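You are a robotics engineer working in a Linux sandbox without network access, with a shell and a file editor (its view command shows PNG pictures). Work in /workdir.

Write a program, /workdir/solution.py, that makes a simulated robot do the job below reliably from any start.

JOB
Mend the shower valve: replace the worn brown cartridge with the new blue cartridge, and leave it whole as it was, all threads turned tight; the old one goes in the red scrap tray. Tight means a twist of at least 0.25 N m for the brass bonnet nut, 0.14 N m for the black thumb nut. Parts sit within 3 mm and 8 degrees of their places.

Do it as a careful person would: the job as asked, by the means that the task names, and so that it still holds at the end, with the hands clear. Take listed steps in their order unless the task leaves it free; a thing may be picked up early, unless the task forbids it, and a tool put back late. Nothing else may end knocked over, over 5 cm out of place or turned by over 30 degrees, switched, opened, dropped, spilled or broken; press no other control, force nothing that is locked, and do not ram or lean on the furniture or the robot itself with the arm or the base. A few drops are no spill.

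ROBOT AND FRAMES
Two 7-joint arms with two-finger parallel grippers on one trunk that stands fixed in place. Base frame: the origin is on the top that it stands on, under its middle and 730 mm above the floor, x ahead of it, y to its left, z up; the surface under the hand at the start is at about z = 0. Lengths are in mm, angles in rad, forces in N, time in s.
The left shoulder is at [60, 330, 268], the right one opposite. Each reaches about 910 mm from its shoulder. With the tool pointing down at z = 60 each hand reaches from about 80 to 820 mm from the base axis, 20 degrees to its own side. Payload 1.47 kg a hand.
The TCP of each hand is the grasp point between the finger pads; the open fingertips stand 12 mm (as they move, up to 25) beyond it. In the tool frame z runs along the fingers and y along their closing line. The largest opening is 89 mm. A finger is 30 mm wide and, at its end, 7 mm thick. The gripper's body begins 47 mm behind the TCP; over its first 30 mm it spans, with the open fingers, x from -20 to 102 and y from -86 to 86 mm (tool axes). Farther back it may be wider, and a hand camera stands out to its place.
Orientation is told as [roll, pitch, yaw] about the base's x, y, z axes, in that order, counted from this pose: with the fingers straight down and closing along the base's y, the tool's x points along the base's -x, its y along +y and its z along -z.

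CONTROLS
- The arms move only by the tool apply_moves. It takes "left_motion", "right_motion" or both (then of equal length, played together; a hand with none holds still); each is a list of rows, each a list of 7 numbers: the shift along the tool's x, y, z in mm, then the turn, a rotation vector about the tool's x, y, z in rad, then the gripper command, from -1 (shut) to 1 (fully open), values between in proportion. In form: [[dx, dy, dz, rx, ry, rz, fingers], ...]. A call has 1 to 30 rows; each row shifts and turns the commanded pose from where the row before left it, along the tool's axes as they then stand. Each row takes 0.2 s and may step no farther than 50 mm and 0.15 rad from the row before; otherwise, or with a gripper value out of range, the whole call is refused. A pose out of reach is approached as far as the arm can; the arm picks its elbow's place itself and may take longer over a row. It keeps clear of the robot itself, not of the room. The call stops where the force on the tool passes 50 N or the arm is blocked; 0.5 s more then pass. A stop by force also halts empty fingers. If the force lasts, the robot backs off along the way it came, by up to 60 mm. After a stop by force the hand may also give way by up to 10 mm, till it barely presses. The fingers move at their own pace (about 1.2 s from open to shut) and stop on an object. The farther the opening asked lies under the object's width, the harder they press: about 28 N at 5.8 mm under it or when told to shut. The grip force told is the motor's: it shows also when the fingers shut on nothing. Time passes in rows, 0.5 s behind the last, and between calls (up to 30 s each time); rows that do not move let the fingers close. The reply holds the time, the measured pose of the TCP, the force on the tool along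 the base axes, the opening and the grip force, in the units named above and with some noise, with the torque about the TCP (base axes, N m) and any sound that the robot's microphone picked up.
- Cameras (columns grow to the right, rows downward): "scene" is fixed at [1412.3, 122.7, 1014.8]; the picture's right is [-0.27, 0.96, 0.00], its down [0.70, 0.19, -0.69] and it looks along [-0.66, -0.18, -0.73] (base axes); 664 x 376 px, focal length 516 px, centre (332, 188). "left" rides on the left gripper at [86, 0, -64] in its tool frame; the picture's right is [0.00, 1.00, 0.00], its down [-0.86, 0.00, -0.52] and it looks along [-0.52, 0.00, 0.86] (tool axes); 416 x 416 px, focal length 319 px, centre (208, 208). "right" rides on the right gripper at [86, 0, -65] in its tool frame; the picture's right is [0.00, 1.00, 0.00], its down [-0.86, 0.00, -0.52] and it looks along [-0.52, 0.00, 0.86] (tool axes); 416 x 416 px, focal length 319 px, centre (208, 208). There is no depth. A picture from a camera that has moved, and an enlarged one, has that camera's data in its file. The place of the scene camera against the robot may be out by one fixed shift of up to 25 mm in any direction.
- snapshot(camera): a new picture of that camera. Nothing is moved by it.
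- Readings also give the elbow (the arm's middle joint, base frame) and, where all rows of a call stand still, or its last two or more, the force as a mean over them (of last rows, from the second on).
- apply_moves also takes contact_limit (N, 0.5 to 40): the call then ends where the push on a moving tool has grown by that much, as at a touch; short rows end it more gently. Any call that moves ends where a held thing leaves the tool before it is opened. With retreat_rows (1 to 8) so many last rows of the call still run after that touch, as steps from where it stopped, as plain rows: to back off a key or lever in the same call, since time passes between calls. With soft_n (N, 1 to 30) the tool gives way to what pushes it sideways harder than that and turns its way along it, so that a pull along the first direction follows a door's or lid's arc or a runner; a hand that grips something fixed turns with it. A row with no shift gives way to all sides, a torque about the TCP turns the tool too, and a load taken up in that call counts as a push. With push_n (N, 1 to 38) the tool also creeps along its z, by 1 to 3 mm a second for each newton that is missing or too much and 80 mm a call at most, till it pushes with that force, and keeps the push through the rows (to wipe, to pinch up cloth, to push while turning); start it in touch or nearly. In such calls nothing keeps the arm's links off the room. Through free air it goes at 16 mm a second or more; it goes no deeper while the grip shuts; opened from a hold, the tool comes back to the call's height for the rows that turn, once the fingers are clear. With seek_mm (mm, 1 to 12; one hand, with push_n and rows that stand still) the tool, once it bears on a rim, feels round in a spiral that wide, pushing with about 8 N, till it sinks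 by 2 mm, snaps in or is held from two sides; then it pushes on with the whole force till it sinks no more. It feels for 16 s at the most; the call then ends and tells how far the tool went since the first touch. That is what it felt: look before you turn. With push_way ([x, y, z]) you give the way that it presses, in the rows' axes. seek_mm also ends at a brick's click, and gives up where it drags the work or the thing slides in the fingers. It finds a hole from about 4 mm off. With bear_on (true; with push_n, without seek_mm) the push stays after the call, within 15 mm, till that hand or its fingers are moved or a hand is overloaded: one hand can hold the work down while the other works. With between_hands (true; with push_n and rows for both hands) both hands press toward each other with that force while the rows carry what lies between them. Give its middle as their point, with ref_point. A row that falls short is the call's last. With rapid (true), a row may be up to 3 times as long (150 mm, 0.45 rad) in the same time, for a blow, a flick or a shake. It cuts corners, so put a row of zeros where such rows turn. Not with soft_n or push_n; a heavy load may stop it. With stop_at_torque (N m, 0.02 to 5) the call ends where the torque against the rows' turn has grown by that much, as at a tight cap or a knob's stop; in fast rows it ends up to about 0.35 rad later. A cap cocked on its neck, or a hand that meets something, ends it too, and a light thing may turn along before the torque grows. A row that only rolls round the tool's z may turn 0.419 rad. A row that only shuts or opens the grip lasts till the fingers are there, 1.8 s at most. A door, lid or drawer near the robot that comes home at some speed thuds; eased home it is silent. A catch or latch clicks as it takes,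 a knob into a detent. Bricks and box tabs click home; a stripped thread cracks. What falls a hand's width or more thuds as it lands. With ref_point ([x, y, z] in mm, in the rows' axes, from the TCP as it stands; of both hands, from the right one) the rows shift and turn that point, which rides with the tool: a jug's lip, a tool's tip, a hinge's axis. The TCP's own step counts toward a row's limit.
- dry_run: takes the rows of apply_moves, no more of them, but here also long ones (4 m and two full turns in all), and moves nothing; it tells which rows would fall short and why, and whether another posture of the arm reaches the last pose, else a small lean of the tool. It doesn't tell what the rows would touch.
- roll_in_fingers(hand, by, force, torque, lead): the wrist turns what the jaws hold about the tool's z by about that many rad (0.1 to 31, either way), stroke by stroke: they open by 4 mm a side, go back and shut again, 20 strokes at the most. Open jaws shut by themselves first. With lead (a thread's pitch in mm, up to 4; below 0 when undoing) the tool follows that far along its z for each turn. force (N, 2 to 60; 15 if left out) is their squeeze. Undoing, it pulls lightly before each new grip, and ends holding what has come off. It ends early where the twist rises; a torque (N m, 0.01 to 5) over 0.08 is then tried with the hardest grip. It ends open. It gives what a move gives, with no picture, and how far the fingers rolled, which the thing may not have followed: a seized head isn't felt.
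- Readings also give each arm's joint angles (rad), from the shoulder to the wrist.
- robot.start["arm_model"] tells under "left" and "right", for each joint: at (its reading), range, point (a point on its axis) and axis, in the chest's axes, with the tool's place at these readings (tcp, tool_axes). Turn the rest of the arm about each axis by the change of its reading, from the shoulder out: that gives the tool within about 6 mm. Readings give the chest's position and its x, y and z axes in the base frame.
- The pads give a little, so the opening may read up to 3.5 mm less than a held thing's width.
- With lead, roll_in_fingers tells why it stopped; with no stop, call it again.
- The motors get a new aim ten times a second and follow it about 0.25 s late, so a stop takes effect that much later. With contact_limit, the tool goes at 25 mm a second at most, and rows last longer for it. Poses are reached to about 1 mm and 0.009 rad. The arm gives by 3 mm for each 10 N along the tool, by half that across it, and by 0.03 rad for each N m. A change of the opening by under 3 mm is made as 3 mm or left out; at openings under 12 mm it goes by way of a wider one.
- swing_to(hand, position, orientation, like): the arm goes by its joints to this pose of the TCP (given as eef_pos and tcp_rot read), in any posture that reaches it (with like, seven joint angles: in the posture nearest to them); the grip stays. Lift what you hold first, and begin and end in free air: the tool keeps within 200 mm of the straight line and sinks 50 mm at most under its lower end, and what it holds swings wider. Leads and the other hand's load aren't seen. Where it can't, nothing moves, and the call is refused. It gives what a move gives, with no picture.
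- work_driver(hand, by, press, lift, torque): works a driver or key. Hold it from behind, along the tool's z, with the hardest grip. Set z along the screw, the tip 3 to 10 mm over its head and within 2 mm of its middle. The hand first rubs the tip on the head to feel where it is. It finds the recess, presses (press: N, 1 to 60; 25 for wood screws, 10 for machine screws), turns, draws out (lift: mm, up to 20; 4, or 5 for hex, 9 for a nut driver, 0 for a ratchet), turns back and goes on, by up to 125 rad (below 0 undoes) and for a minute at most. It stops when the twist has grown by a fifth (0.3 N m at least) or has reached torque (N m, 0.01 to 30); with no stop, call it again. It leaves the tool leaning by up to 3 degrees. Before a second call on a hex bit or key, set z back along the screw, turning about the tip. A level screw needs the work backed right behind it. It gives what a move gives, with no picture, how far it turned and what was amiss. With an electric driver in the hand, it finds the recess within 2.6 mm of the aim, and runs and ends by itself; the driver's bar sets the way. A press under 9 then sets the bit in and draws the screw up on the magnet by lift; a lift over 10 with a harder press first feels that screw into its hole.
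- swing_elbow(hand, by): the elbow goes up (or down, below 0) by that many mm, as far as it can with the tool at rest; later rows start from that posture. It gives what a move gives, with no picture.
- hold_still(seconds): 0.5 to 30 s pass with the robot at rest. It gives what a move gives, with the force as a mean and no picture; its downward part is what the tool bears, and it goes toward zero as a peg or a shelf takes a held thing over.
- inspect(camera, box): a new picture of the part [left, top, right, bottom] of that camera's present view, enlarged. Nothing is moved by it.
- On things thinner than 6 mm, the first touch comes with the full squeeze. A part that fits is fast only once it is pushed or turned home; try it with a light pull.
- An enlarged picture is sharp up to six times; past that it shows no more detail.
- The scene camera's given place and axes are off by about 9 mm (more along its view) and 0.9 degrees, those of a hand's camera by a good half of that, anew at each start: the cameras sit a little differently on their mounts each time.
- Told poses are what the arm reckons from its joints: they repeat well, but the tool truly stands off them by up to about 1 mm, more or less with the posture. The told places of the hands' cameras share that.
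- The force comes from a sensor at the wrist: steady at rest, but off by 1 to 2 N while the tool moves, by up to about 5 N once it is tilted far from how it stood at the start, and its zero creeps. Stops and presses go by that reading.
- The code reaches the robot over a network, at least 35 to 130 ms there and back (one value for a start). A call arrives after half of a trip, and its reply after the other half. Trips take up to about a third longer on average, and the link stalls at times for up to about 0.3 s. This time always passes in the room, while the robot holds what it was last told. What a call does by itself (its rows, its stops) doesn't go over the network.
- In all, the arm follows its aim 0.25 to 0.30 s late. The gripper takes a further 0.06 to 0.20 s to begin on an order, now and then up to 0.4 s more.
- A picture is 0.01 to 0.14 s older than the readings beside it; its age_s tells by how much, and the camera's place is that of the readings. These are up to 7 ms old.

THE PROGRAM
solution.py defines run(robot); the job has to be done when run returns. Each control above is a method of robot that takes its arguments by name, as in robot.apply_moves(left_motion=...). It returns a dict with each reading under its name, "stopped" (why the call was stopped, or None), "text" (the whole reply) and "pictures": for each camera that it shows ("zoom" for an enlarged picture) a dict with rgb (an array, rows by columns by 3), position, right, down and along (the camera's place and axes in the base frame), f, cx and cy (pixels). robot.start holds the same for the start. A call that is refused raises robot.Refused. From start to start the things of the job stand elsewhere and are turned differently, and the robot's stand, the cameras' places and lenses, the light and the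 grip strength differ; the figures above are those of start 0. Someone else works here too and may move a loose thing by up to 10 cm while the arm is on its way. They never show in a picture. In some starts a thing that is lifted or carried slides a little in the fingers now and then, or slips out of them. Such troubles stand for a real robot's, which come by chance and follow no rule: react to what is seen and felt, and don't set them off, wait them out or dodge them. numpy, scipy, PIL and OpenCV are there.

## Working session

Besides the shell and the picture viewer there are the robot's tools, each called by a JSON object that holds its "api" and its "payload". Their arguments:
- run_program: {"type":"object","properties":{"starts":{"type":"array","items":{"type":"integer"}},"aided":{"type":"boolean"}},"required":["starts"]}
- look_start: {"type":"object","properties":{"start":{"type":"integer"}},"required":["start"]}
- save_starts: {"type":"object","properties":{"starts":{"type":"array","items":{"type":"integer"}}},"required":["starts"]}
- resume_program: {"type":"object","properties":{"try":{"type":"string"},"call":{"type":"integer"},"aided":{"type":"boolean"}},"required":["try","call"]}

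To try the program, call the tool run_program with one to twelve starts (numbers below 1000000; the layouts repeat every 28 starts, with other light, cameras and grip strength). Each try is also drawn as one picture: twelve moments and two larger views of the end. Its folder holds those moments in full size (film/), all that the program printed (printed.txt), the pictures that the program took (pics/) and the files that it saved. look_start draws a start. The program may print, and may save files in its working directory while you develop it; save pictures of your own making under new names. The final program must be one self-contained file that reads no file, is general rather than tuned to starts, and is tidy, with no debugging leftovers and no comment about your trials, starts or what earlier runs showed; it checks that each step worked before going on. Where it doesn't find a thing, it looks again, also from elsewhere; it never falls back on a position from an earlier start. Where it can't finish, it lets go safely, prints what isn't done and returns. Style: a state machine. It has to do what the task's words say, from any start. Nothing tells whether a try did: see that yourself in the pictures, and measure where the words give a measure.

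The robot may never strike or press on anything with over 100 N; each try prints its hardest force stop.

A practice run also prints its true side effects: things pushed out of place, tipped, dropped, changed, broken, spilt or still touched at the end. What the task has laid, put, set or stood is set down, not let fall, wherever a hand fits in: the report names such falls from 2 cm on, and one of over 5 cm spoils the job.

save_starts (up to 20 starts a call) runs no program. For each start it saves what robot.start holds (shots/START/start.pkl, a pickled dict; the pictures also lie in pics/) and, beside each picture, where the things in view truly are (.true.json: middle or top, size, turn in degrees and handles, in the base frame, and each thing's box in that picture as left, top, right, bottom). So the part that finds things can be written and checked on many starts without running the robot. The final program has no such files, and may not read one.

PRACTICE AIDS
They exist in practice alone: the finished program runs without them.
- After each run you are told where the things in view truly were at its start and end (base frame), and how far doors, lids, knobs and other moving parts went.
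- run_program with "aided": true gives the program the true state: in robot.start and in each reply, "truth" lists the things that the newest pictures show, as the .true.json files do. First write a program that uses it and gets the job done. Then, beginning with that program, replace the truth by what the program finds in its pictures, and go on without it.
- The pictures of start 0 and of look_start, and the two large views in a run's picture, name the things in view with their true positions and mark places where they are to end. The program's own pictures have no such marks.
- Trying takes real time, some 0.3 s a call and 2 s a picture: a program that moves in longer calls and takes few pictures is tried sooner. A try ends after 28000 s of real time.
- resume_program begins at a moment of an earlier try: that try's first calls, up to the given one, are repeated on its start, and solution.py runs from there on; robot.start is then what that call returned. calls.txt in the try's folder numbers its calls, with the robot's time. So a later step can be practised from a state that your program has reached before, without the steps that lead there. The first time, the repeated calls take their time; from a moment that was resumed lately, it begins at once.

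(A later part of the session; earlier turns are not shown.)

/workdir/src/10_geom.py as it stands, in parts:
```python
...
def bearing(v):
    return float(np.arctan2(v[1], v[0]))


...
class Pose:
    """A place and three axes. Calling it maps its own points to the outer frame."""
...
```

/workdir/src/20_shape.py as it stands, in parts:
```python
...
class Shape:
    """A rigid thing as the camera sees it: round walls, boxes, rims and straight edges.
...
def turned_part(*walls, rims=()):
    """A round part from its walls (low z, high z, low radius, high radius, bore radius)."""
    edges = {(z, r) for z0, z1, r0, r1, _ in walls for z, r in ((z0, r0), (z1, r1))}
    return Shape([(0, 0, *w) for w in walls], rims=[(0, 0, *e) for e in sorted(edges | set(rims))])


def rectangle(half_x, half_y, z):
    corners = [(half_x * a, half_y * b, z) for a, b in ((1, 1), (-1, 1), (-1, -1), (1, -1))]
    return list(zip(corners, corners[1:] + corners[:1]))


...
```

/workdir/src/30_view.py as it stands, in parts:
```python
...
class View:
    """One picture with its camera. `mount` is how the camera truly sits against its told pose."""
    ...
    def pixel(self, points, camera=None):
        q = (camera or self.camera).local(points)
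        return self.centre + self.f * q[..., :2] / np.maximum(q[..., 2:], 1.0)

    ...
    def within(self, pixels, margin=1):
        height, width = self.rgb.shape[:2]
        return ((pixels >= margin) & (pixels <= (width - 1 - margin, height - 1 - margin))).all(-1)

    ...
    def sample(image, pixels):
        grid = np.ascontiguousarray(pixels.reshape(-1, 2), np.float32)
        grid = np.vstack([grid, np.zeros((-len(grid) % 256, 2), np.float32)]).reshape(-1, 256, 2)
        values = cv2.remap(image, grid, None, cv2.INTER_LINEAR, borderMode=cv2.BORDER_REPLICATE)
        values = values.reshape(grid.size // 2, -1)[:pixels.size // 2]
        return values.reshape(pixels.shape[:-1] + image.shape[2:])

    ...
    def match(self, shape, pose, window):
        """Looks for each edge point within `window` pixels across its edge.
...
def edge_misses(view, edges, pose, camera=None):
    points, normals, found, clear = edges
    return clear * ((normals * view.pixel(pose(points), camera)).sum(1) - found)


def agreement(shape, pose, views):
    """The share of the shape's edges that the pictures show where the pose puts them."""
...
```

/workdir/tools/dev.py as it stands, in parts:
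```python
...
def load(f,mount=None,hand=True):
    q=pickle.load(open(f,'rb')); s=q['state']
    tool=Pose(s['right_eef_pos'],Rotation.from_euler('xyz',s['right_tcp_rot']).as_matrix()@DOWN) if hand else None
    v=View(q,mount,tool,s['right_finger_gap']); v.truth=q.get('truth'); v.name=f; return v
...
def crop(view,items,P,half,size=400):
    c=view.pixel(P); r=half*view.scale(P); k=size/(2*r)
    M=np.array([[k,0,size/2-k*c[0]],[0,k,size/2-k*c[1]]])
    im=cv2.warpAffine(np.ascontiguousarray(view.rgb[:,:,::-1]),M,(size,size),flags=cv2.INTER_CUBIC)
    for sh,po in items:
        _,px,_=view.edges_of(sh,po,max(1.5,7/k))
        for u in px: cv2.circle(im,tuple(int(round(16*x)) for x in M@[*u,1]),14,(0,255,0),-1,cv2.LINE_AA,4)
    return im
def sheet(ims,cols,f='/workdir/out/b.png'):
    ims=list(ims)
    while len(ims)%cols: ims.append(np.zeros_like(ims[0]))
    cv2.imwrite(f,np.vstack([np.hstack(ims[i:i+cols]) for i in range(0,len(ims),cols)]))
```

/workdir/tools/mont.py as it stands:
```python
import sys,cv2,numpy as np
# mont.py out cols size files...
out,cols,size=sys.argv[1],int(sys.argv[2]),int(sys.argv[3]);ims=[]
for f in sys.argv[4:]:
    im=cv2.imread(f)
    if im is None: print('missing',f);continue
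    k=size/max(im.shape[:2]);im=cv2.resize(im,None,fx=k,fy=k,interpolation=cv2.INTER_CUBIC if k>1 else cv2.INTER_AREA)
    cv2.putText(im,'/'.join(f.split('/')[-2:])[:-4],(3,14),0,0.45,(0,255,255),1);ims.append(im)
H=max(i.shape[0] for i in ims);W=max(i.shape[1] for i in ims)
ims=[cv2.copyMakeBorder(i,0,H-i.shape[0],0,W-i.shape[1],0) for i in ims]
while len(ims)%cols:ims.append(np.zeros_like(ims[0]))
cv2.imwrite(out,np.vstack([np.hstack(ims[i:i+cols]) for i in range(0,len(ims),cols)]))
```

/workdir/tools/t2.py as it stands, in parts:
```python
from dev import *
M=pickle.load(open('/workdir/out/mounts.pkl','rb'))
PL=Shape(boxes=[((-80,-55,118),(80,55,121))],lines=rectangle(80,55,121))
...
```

View /workdir/out/a.png

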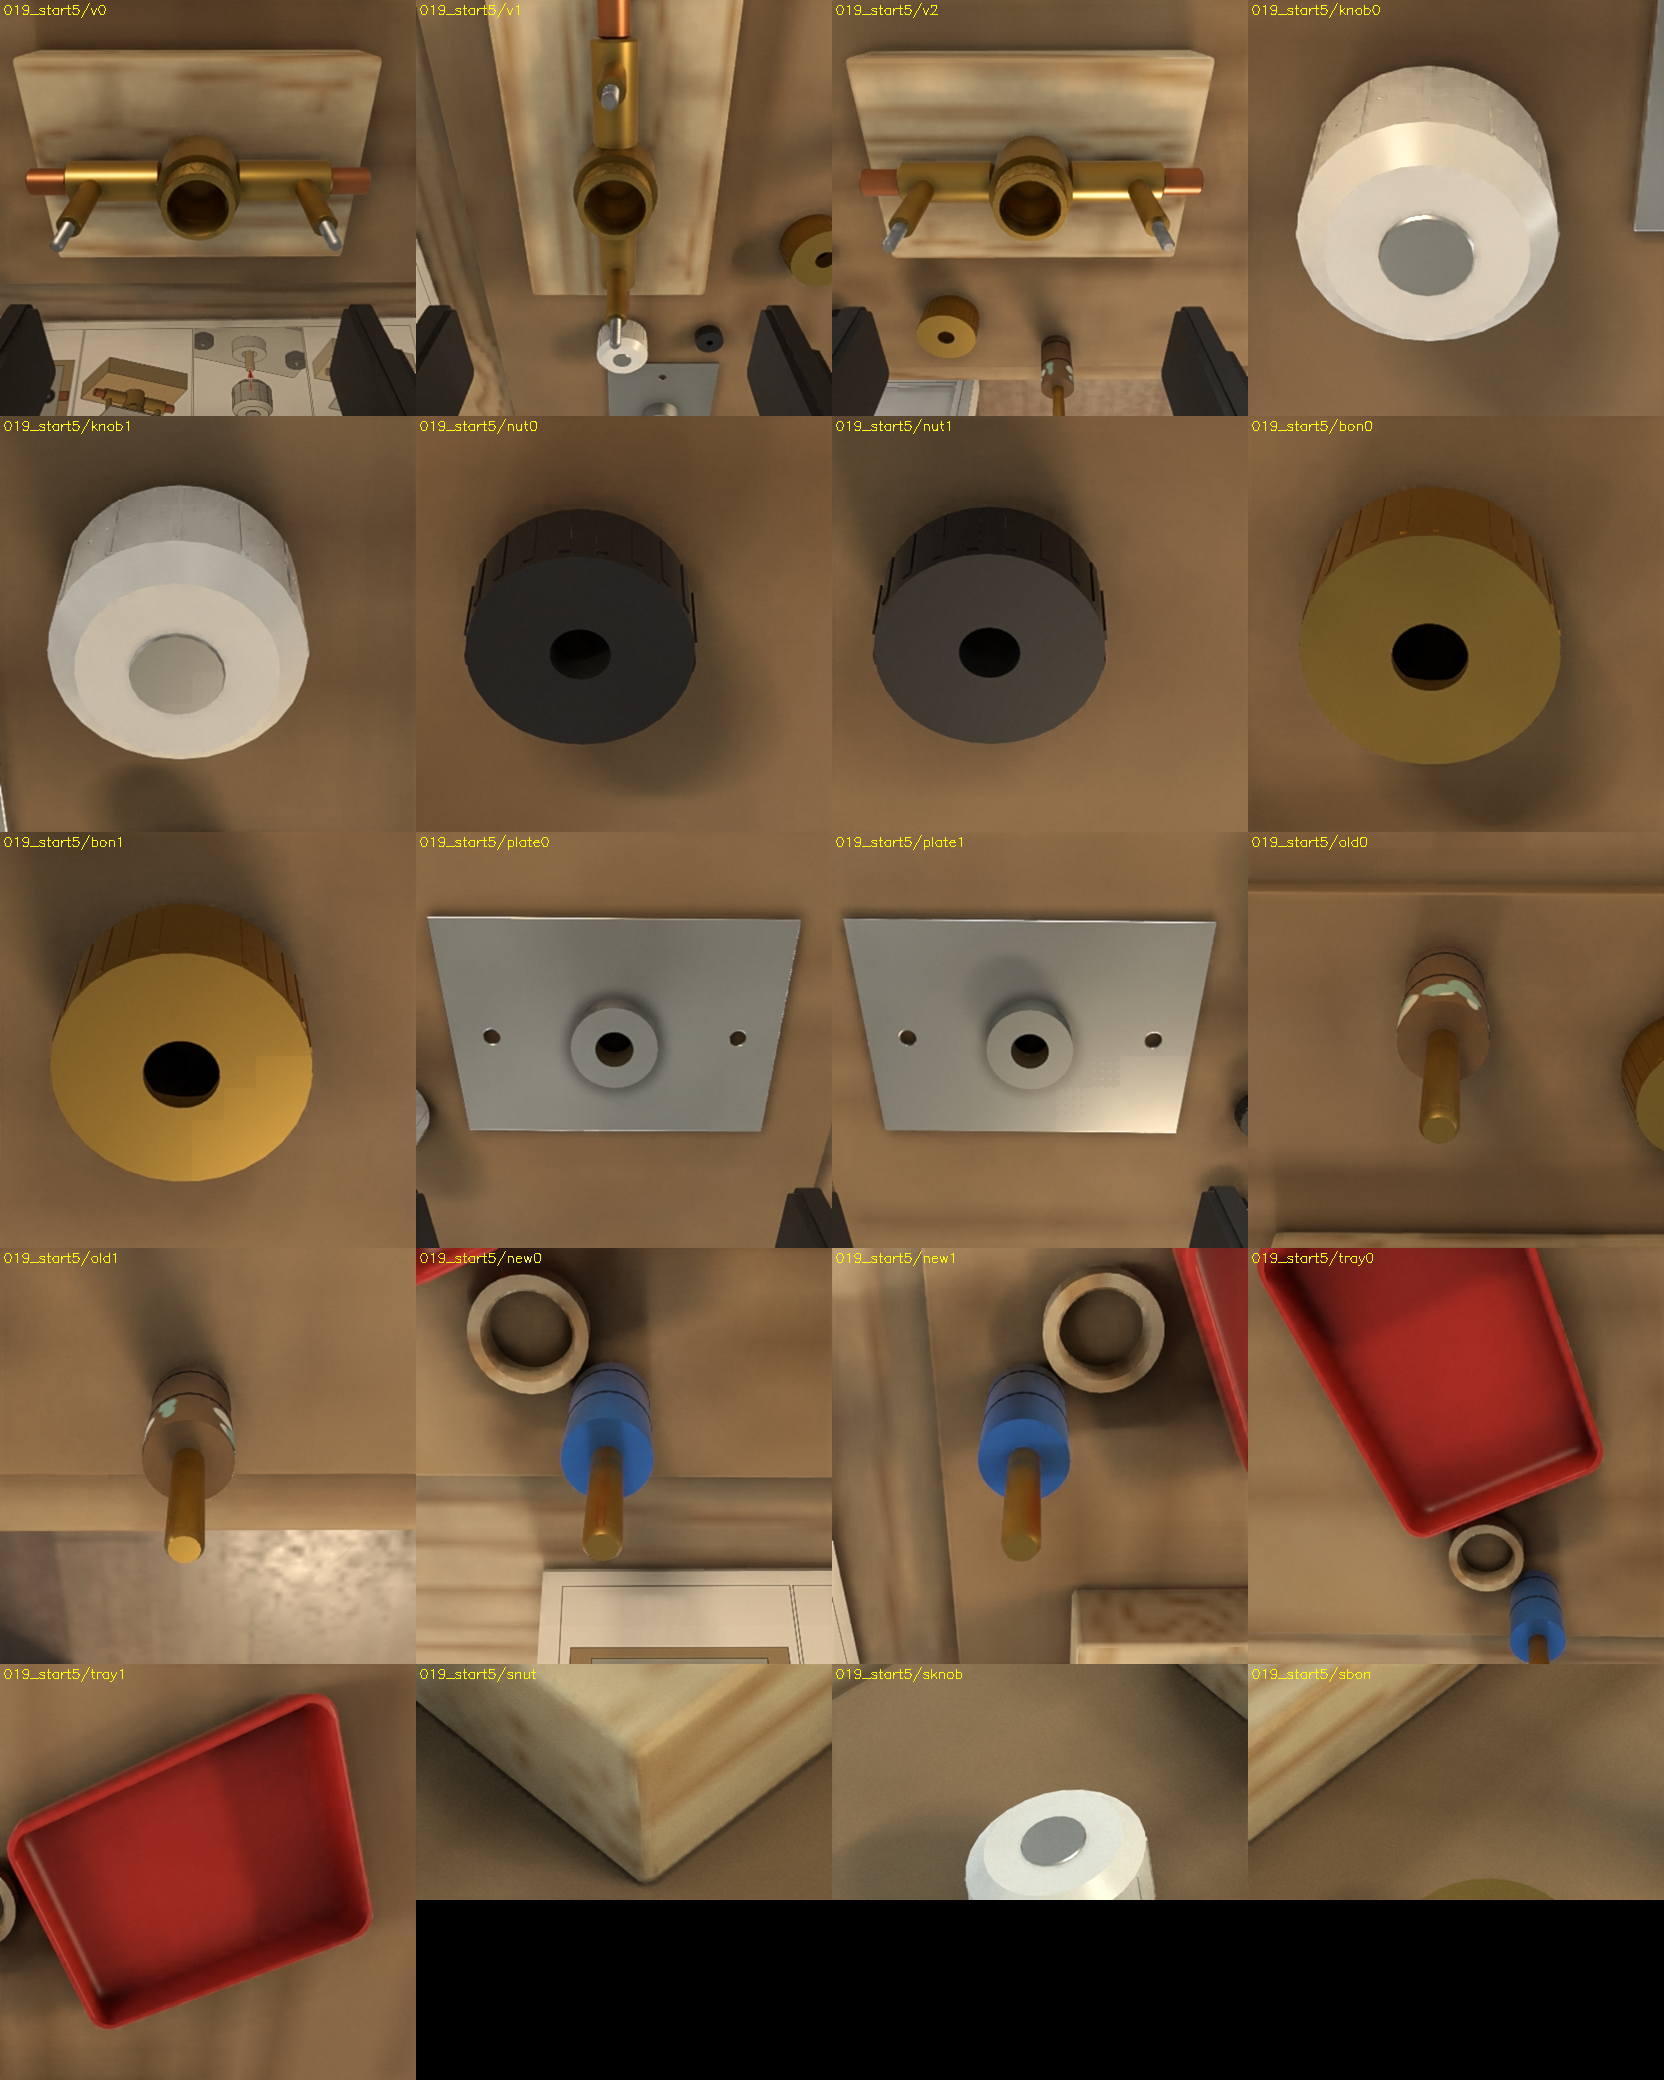

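```bash
cd /workdir/tools; cat > t3.py <<'E'
from dev import *
M=pickle.load(open('/workdir/out/mounts.pkl','rb')); m=Pose(*M[5][2:])
D='/workdir/runs/019_start5/'
def meas(name,P,walls,extra,half,n=2):
    vs=[load(f'{D}{name}{i}.pkl',m) for i in range(n)]
    sh=turned_part(*walls,rims=extra); po=fit(sh,Pose(P),vs,SLIDE,(20,14,8,5,3))
    print(name,po.p,round(agreement(sh,po,vs),2))
    for rim in sh.rims:
        z,r=rim[2:]
        for w in (6,4,3):
            s1=Shape(sh.walls,rims=[(0,0,z,r)]); E=[]
            for v in vs:
                pts,nr,f,c=v.match(s1,po,w); k=np.abs(pts[:,2]-z)<1e-6; E.append((pts[k],nr[k],f[k],c[k]))
            def mis(x): 
                return np.concatenate([edge_misses(v,(np.c_[e[0][:,:2]*(r+x[1])/r,e[0][:,2]+x[0]],*e[1:]),po) for v,e in zip(vs,E)]+[.3*x])
            o=least_squares(mis,[0,0],loss='cauchy',f_scale=.7); z+=o.x[0]; r+=o.x[1]
        print('   rim',rim[2:],'->',round(z,2),round(r,2),sum(len(e[0]) for e in E),np.round(np.mean(np.concatenate([e[3] for e in E]+[[0]])),2))
    return [crop(v,[(sh,po)],po.p+Z*walls[-1][1]/2,half) for v in vs]
ims=[]
ims+=meas('knob',(396,-233,12),[(0,27,22,22,0),(27,33,22,17,0)],[(33,8)],35)
ims+=meas('nut',(504,-340,12),[(0,14,12.5,12.5,3.3)],[(14,3.3)],22)
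ims+=meas('bon',(574,-270,12),[(0,26,25,25,7)],[(26,7)],40)
ims+=meas('plate',(339,-346,12),[(3,17,20,20,8.5)],[(17,8.5)],95)
ims+=meas('old',(666,-228,12),[(0,48,14,14,0),(48,95,5,5,0)],[],60)
ims+=meas('new',(592,84,12),[(0,48,14,14,0),(48,95,5,5,0)],[],60)
ims+=meas('v',(518,-108,0),[(50,86,22,22,15),(86,100,19,19,15)],[(100,15)],50,3)
sheet(ims,4)
E
python t3.py
```

```text
knob [ 395.31 -233.76   12.  ] 0.4
   rim (0, 22) -> -0.36 21.54 0 0.0
   rim (27, 22) -> 27.71 21.99 355 0.94
   rim (33, 8) -> 33.0 8.0 129 0.91
   rim (33, 17) -> 33.6 17.29 279 0.48
nut [ 502.75 -340.28   12.  ] 0.38
   rim (0, 12.5) -> 0.34 12.36 111 0.14
   rim (14, 3.3) -> 13.89 3.25 86 0.96
   rim (14, 12.5) -> 13.81 12.51 337 0.86
bon [ 573.32 -270.68   12.  ] 0.55
   rim (0, 25) -> -0.55 24.69 87 0.75
   rim (26, 7) -> 25.87 7.25 106 0.98
   rim (26, 25) -> 25.81 24.99 366 0.85
plate [ 338.38 -346.64   12.  ] 0.77
   rim (3, 20) -> 1.66 19.25 0 0.0
   rim (17, 8.5) -> 17.09 8.59 54 0.98
   rim (17, 20) -> 16.78 19.97 126 0.87
old [ 666.19 -229.68   12.  ] 0.57
   rim (0, 14) -> 6.6 14.26 62 0.79
   rim (48, 5) -> 47.84 4.76 12 0.59
   rim (48, 14) -> 48.04 14.12 106 0.72
   rim (95, 5) -> 94.54 4.64 38 0.69
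new [591.23  83.42  12.  ] 0.57
   rim (0, 14) -> 1.56 13.93 58 0.78
   rim (48, 5) -> 49.61 4.75 18 0.87
   rim (48, 14) -> 49.62 13.96 102 0.85
   rim (95, 5) -> 94.14 4.4 0 0.0
v [ 517.89 -108.26    0.  ] 0.5
   rim (50, 22) -> 49.94 23.04 77 0.64
   rim (86, 19) -> 84.86 19.13 0 0.0
   rim (86, 22) -> 83.99 22.86 95 0.87
   rim (100, 15) -> 99.64 15.5 99 0.97
   rim (100, 19) -> 99.31 19.06 123 0.81
```

View /workdir/out/b.png

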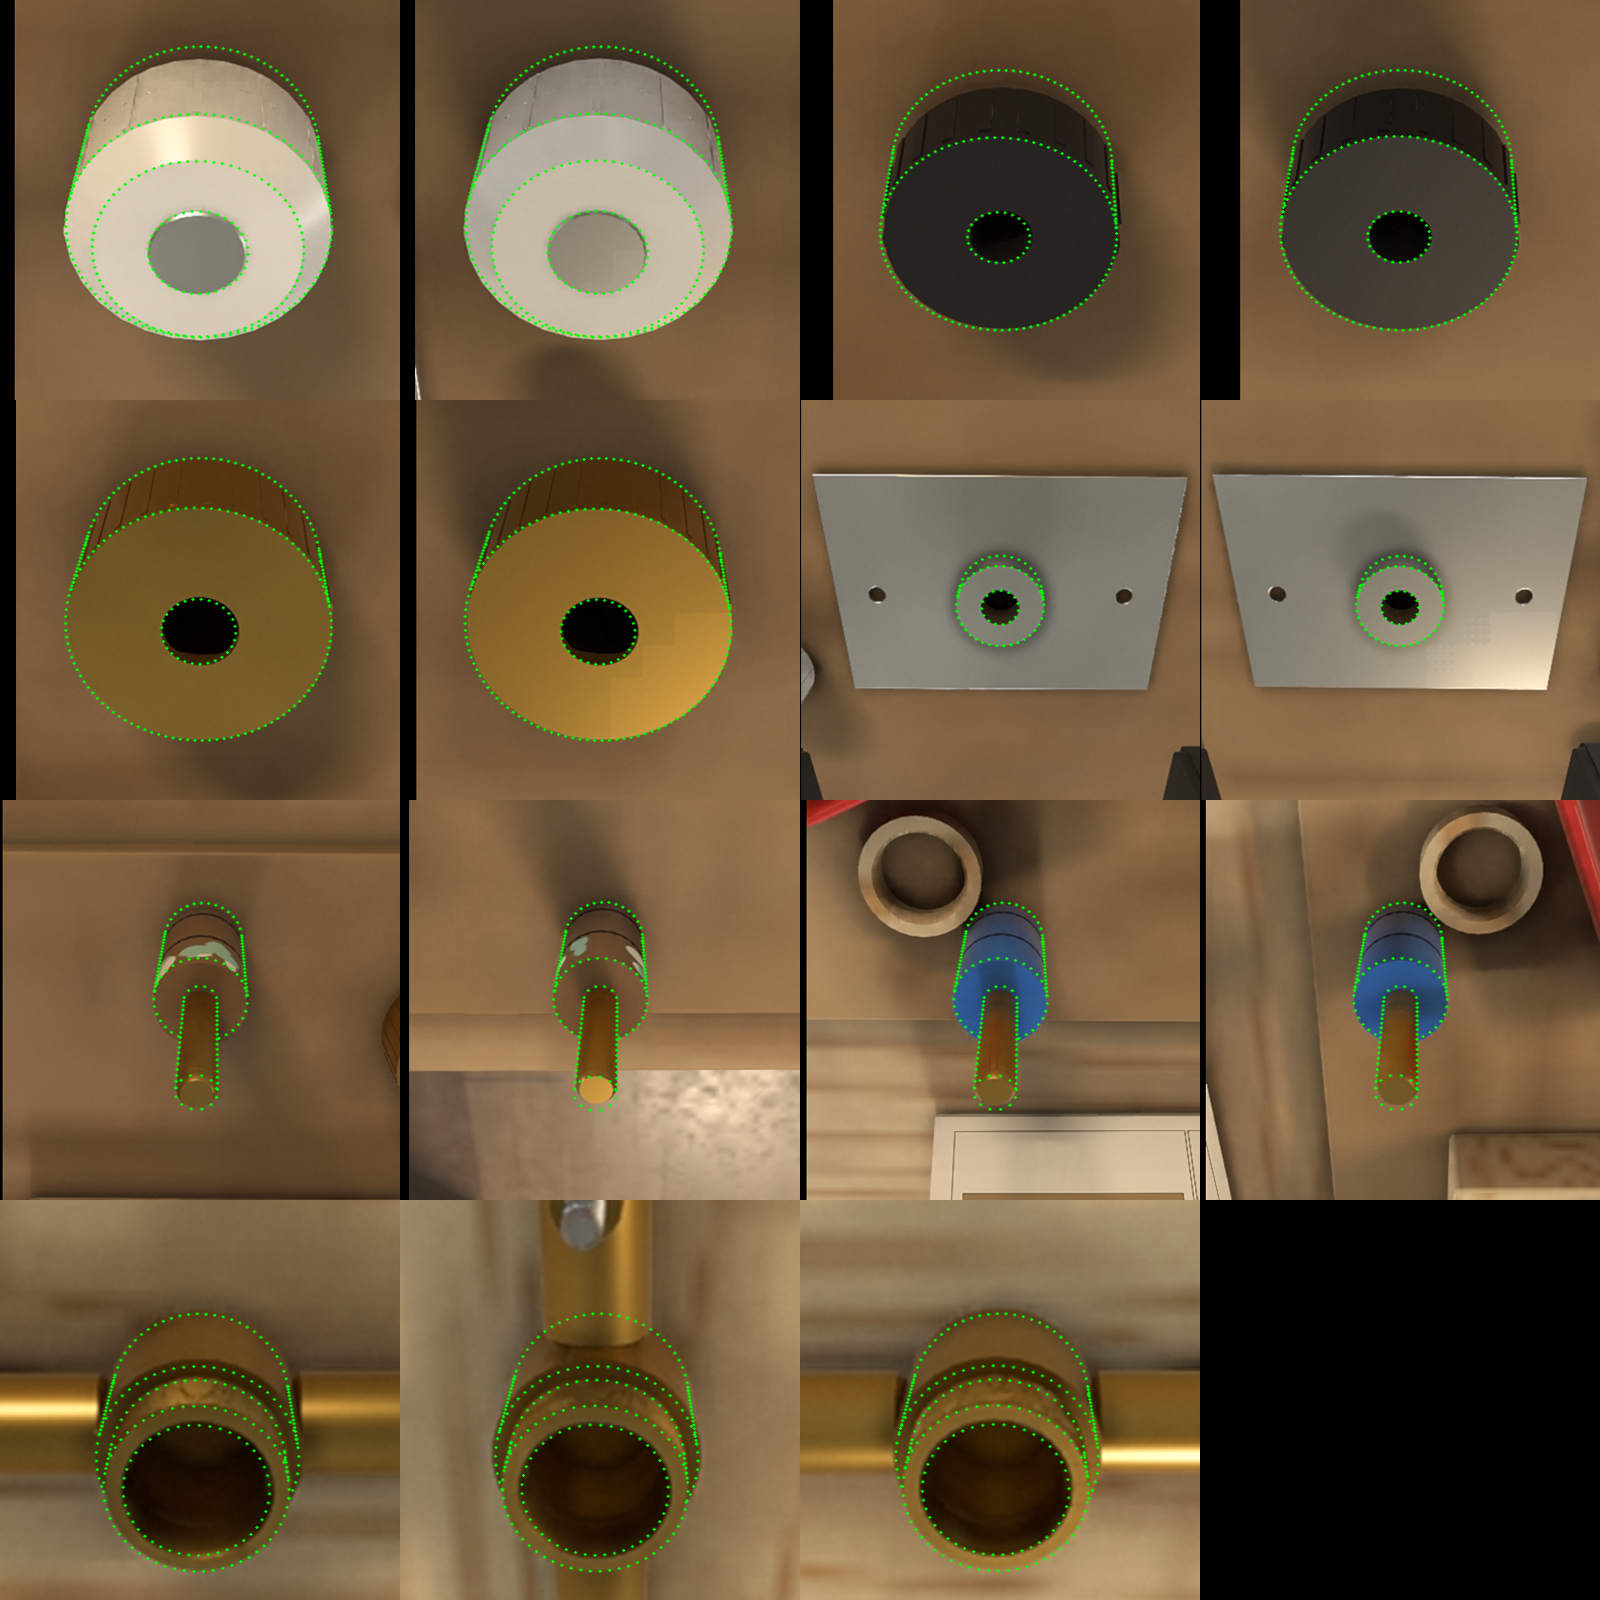

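```bash
cd /workdir/tools; cat > t4.py <<'E'
exec(open('t3.py').read().split('ims=[]')[0])
ims=[]
ims+=meas('knob',(396,-233,12),[(4,27.7,22,22,0),(27.7,33.3,22,17.3,0)],[(33.3,8)],35)[:1]
ims+=meas('nut',(504,-340,12),[(4,14,12.5,12.5,3.3)],[(14,3.3)],22)[:1]
ims+=meas('new',(592,84,12),[(1.5,49.5,14,14,0),(49.5,93,5,5,0),(93,95,5,4,0)],[(10,14.1),(28,14.1)],60)
vs=[load(f'{D}v{i}.pkl',m) for i in range(3)]
V=Pose((517.9,-108.26,0),rot(Z*np.pi/4))
body=turned_part((50,84,23,23,15.5),(84,99.5,19,19,15.5),rims=[(99.5,15.5)])
post=turned_part((75,118,6,6,0),(118,136,3,3,0))
blk=Shape(boxes=[((-100,-65,12),(100,65,50))],lines=rectangle(100,65,50))
S=body+post.at(60,0,0)+post.at(-60,0,0)+blk
V=fit(S,V,vs,SLIDE_AND_TURN,(8,5,3)); print(V.p,np.degrees(bearing(V.R[:,0])),agreement(S,V,vs))
ims+=[crop(v,[(S,V)],V((0,0,90)),105) for v in vs]
ims+=[crop(vs[0],[(S,V)],V((60,0,110)),30)]
vs=[load(f'{D}tray{i}.pkl',m) for i in range(2)]
print([ {k:t[k] for k in t if k!='box'} for t in vs[0].truth])
T=Shape(lines=rectangle(60,45,38)); P=Pose((709,27,0),rot(Z*np.radians(-21)))
P=fit(T,P,vs,SLIDE_AND_TURN,(10,6,3)); print(P.p)
ims+=[crop(v,[(T,P)],P((0,0,30)),95) for v in vs]
vs=[load(f'{D}plate{i}.pkl',m) for i in range(2)]
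T=turned_part((3,17,20,20,8.5),rims=[(17,8.5)])+Shape(lines=rectangle(80,55,3),rims=[(60,0,3,4),(-60,0,3,4)]); P=Pose((338.4,-346.6,12),rot(Z*np.radians(45)))
P=fit(T,P,vs,SLIDE_AND_TURN,(10,6,3)); print(P.p,agreement(T,P,vs))
ims+=[crop(vs[0],[(T,P)],P((60,0,3)),30),crop(vs[1],[(T,P)],P((0,0,3)),90)]
sheet(ims,4)
E
python t4.py; python - <<'E'
import json
d=json.load(open('/workdir/shots/0/pics/000_scene.true.json')) if False else None
import glob
f=glob.glob('/workdir/shots/0/**/*scene*.true.json',recursive=True)[0]
for t in json.load(open(f)): print(t)
E
```

```text
knob [ 395.29 -233.75   12.  ] 0.56
   rim (4, 22) -> 5.91 22.14 169 0.98
   rim (27.7, 22) -> 27.71 21.99 355 0.94
   rim (33.3, 8) -> 33.0 8.0 129 0.91
   rim (33.3, 17.3) -> 33.6 17.28 279 0.48
nut [ 502.77 -340.29   12.  ] 0.49
   rim (4, 12.5) -> 4.15 12.58 174 0.9
   rim (14, 3.3) -> 13.88 3.25 86 0.96
   rim (14, 12.5) -> 13.8 12.51 337 0.86
new [591.26  83.41  12.  ] 0.74
   rim (1.5, 14) -> 1.82 13.98 58 0.78
   rim (10, 14.1) -> 10.6 13.93 58 0.91
   rim (28, 14.1) -> 28.2 13.98 58 0.92
   rim (49.5, 5) -> 49.53 4.71 16 0.87
   rim (49.5, 14) -> 49.65 13.95 102 0.85
   rim (93, 5) -> 91.48 5.03 28 0.58
   rim (95, 4) -> 94.73 3.98 32 0.68
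[ 517.7  -108.31    0.  ] 45.18899610636584 0.5708623431699663
[]
[711.39  26.39   0.  ]
[ 338.3  -346.64   12.  ] 0.8290942982929874
time_s
things
```

View /workdir/out/b.png

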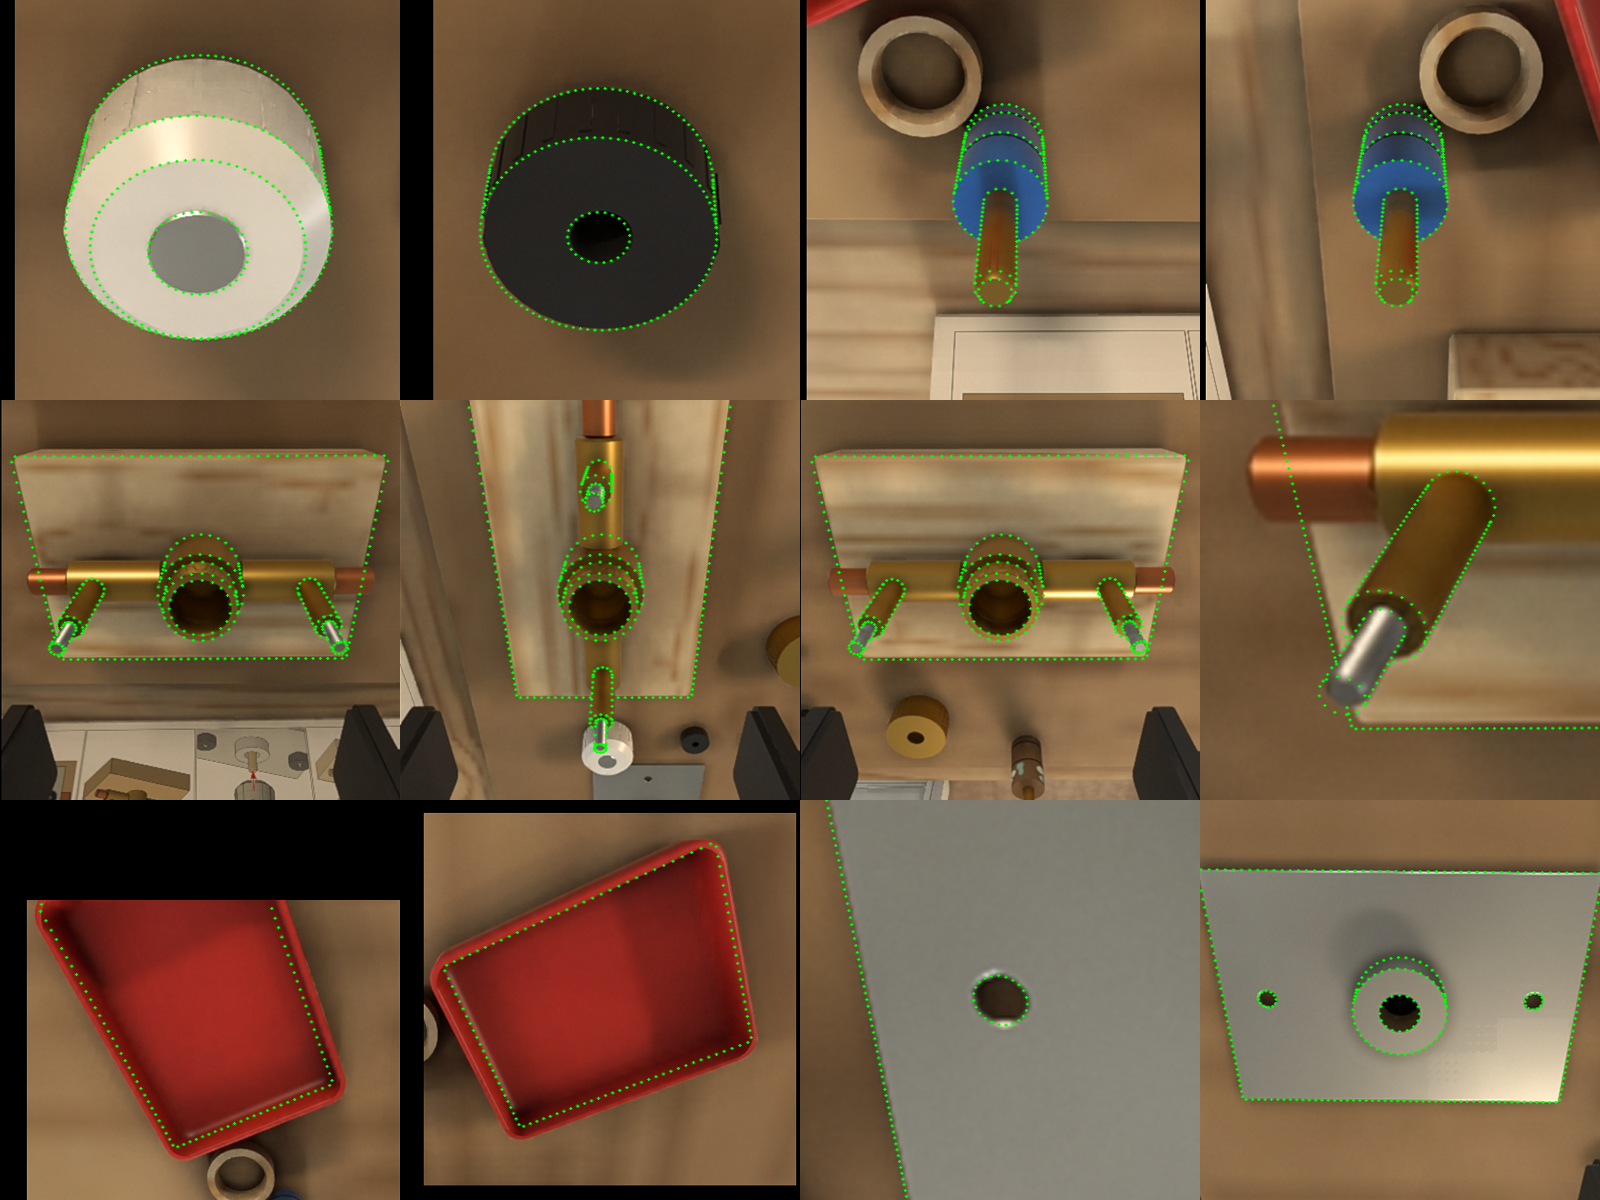

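```bash
cd /workdir; python - <<'E'
import json,glob
f=glob.glob('/workdir/shots/0/**/*scene*.true.json',recursive=True)[0]
for t in json.load(open(f))['things']: print(t)
E
python tools/mont.py out/a.png 4 416 runs/004_start5/knobheld.png runs/008_start5/held.png runs/009_start5/plateheld.png runs/009_start5/bheld.png runs/010_start5/oldheld.png runs/010_start5/newheld.png runs/004_start5/f89.png runs/004_start5/f0.png; ls runs/004_start5 runs/008_start5 runs/009_start5 runs/010_start5
```

```text
{'name': 'new blue cartridge', 'centre': [602.0, 57.0, 60.0], 'size': [28.0, 28.0, 95.0], 'yaw': 79.0, 'tilt': 0, 'foot_top_z': [12.0, 107.0], 'box': [375, 212, 388, 243]}
{'name': 'white shower knob', 'centre': [523.0, -106.0, 155.0], 'size': [44.0, 44.0, 33.0], 'yaw': 45.0, 'tilt': 0, 'foot_top_z': [139.0, 172.0], 'box': [315, 154, 333, 174]}
{'name': 'nickel cover plate', 'centre': [523.0, -106.0, 127.0], 'size': [160.0, 110.0, 17.0], 'yaw': 45.0, 'tilt': 0, 'foot_top_z': [118.0, 135.0], 'box': [289, 148, 360, 204]}
{'name': 'black thumb nut', 'centre': [481.0, -148.0, 128.0], 'size': [25.0, 25.0, 14.0], 'yaw': 45.0, 'tilt': 0, 'foot_top_z': [121.0, 135.0], 'box': [307, 152, 317, 162]}
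{'name': 'black thumb nut', 'centre': [566.0, -64.0, 128.0], 'size': [25.0, 25.0, 14.0], 'yaw': 45.0, 'tilt': 0, 'foot_top_z': [121.0, 135.0], 'box': [331, 182, 342, 192]}
{'name': 'red scrap tray', 'top': [813.0, 28.0, 16.0], 'size': [120.0, 90.0], 'yaw': 45.0}
{'name': 'leaflet', 'centre': [350.0, 67.0, 133.0], 'size': [420.0, 193.0, 265.0], 'yaw': 46.0, 'tilt': 0, 'foot_top_z': [0.0, 265.0], 'box': [331, 49, 488, 237]}
{'name': 'shower valve', 'centre': [523.0, -106.0, 74.0], 'size': [200.0, 130.0, 124.0], 'yaw': 45.0, 'tilt': 0, 'foot_top_z': [12.0, 136.0], 'box': [285, 155, 367, 239]}
{'name': 'shower valve board', 'centre': [559.0, -141.0, 12.0], 'size': [840.0, 340.0, 24.0], 'yaw': 45.0, 'tilt': 0, 'foot_top_z': [0.0, 24.0], 'box': [188, 104, 466, 376]}
runs/004_start5:
calls.txt
f0.pkl
f0.png
f10.pkl
f10.png
f25.pkl
f25.png
f35.pkl
f35.png
f50.pkl
f50.png
f70.pkl
f70.png
f89.pkl
f89.png
film
film.png
knobheld.pkl
knobheld.png
knobup.pkl
knobup.png
pics
printed.txt
sknob.pkl
sknob.png
solution.py

runs/008_start5:
calls.txt
film
film.png
held.pkl
held.png
pics
plate.pkl
plate.png
printed.txt
s0.pkl
s0.png
s1.pkl
s1.png
s2.pkl
s2.png
s3.pkl
s3.png
s4.pkl
s4.png
s5.pkl
s5.png
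s6.pkl
s6.png
s7.pkl
s7.png
solution.py
splate.pkl
splate.png
up.pkl
up.png
up2.pkl
up2.png

runs/009_start5:
bheld.pkl
bheld.png
bonnet.pkl
bonnet.png
calls.txt
film
film.png
old.pkl
old.png
pics
platedown.pkl
platedown.png
plateheld.pkl
plateheld.png
printed.txt
s0.pkl
s0.png
s1.pkl
s1.png
s2.pkl
s2.png
s3.pkl
s3.png
sb.pkl
sb.png
sold.pkl
sold.png
solution.py
up2.pkl
up2.png

runs/010_start5:
calls.txt
empty.pkl
empty.png
film
film.png
in1.pkl
in1.png
newheld.pkl
newheld.png
oldheld.pkl
oldheld.png
pics
printed.txt
sempty.pkl
sempty.png
sin0.pkl
sin0.png
sin1.pkl
sin1.png
solution.py
```

View /workdir/out/a.png

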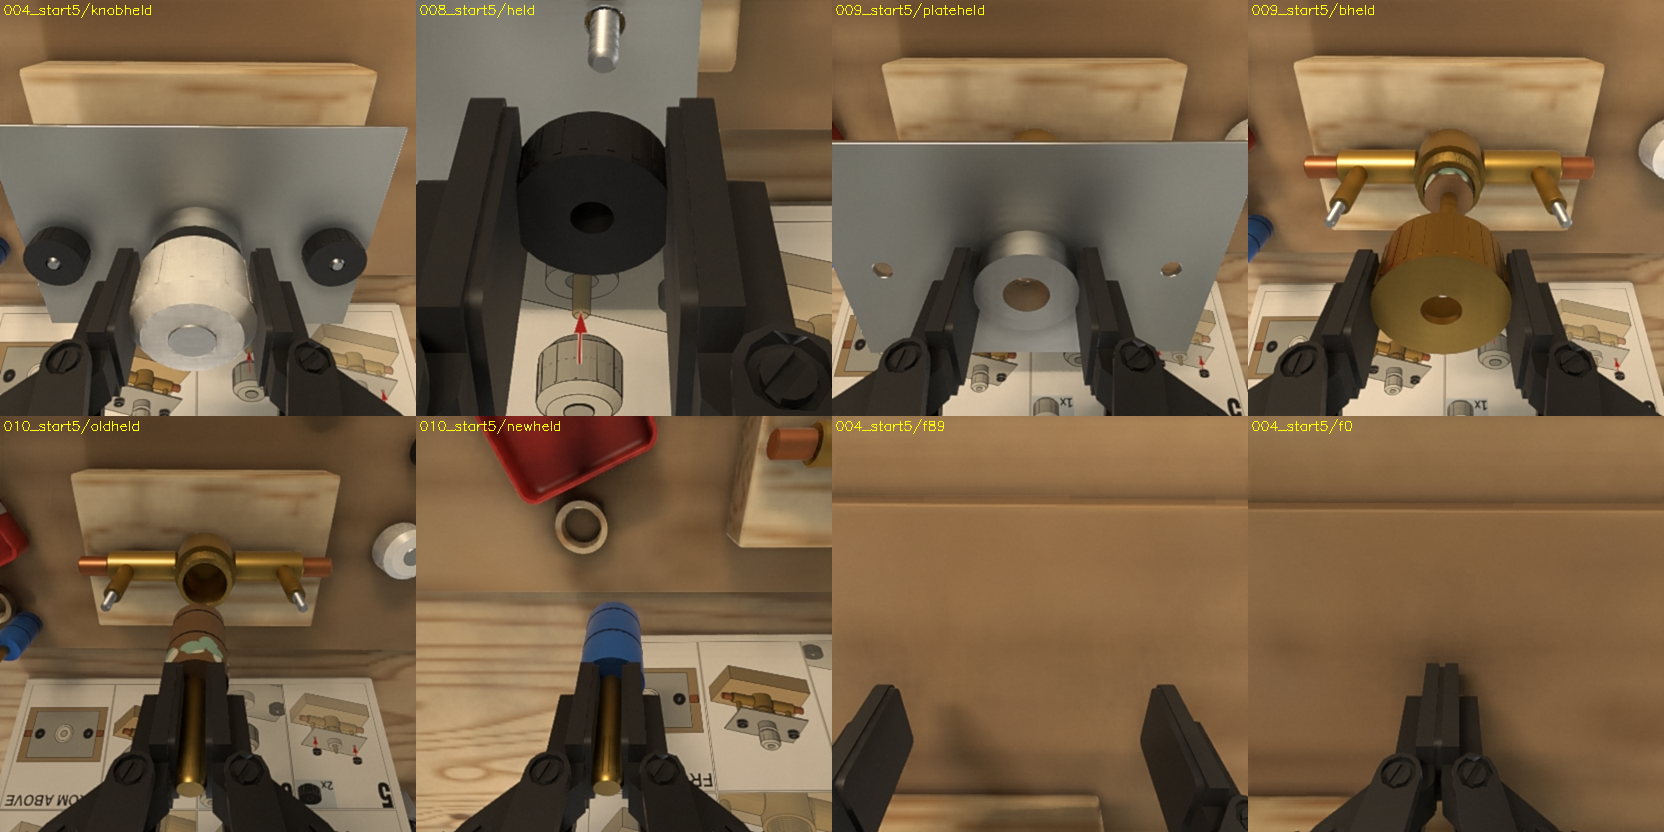

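```bash
cd /workdir/tools; cat > t5.py <<'E'
from dev import *
import json
def feats(rgb,board):
    L=np.log((rgb+6.)/(board+6.)); return np.stack([L[...,0]-L[...,2],L[...,1]-(L[...,0]+L[...,2])/2,L.mean(-1)],-1)
rows={}
for s in range(28):
    st=pickle.load(open(f'/workdir/shots/{s}/start.pkl','rb'))
    T={}
    for f in glob.glob(f'/workdir/shots/{s}/**/*.true.json',recursive=True):
        for t in json.load(open(f))['things']: T[t['name']]=t
    V=Pose((*T['shower valve']['centre'][:2],0),rot(Z*np.pi/4))
    for cam in ('right','left','scene'):
        v=View(st['pictures'][cam])
        def col(P):
            P=np.array(P,float); px=v.pixel(P); k=v.within(px,3)
            return np.median(v.sample(v.rgb.astype(np.float32),px[k]),0) if k.mean()>.5 else None
        g=np.mgrid[-1:1:7j,-1:1:7j].reshape(2,-1).T
        b=col(V(np.c_[g*(150,40)+(0,-150),12+0*g[:,0]]))
        if b is None or cam!='scene': continue
        out={'knob':col(V(np.c_[g*12,160+0*g[:,0]])),'plate':col(V(np.c_[g*(50,8)+(0,-40),121+0*g[:,0]]))}
        if 'red scrap tray' in T: out['tray']=col(np.c_[g*25,0*g[:,0]]+T['red scrap tray']['top'])
        if 'leaflet' in T: out['leaf']=col(np.c_[g*40,0*g[:,0]]+T['leaflet']['centre'])
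        print(s,cam,b,' '.join(f'{k}{feats(c,b)}' for k,c in out.items() if c is not None))
print(st['arm_model']['right'])
E
python t5.py; cd ..; python tools/mont.py out/a.png 5 330 runs/018_start{4,5,8,19,22}/survey.png runs/018_start{4,5,8,19,22}/c0.png runs/018_start{4,5,8,19,22}/scene.png
```

```text
0 scene [85.25 69.84 47.03] knob[-0.02 -0.02 -0.26] plate[-0.5  -0.05  0.2 ] tray[ 0.77 -0.55 -0.49] leaf[-0.4  -0.04  0.67]
1 scene [96.99 76.34 52.1 ] knob[-0.45 -0.04  0.58] plate[-0.26 -0.01  0.1 ] tray[ 0.77 -0.57 -0.35] leaf[-0.36 -0.02  0.4 ]
2 scene [90.97 69.44 45.31] knob[-0.51 -0.03  0.57] plate[-0.44 -0.03  0.36] tray[ 0.86 -0.58 -0.17] leaf[-0.3  -0.06  0.34]Traceback (most recent call last):
  File "/workdir/tools/t5.py", line 21, in <module>
    if 'red scrap tray' in T: out['tray']=col(np.c_[g*25,0*g[:,0]]+T['red scrap tray']['top'])
                                                                   ~~~~~~~~~~~~~~~~~~~^^^^^^^
KeyError: 'top'
```

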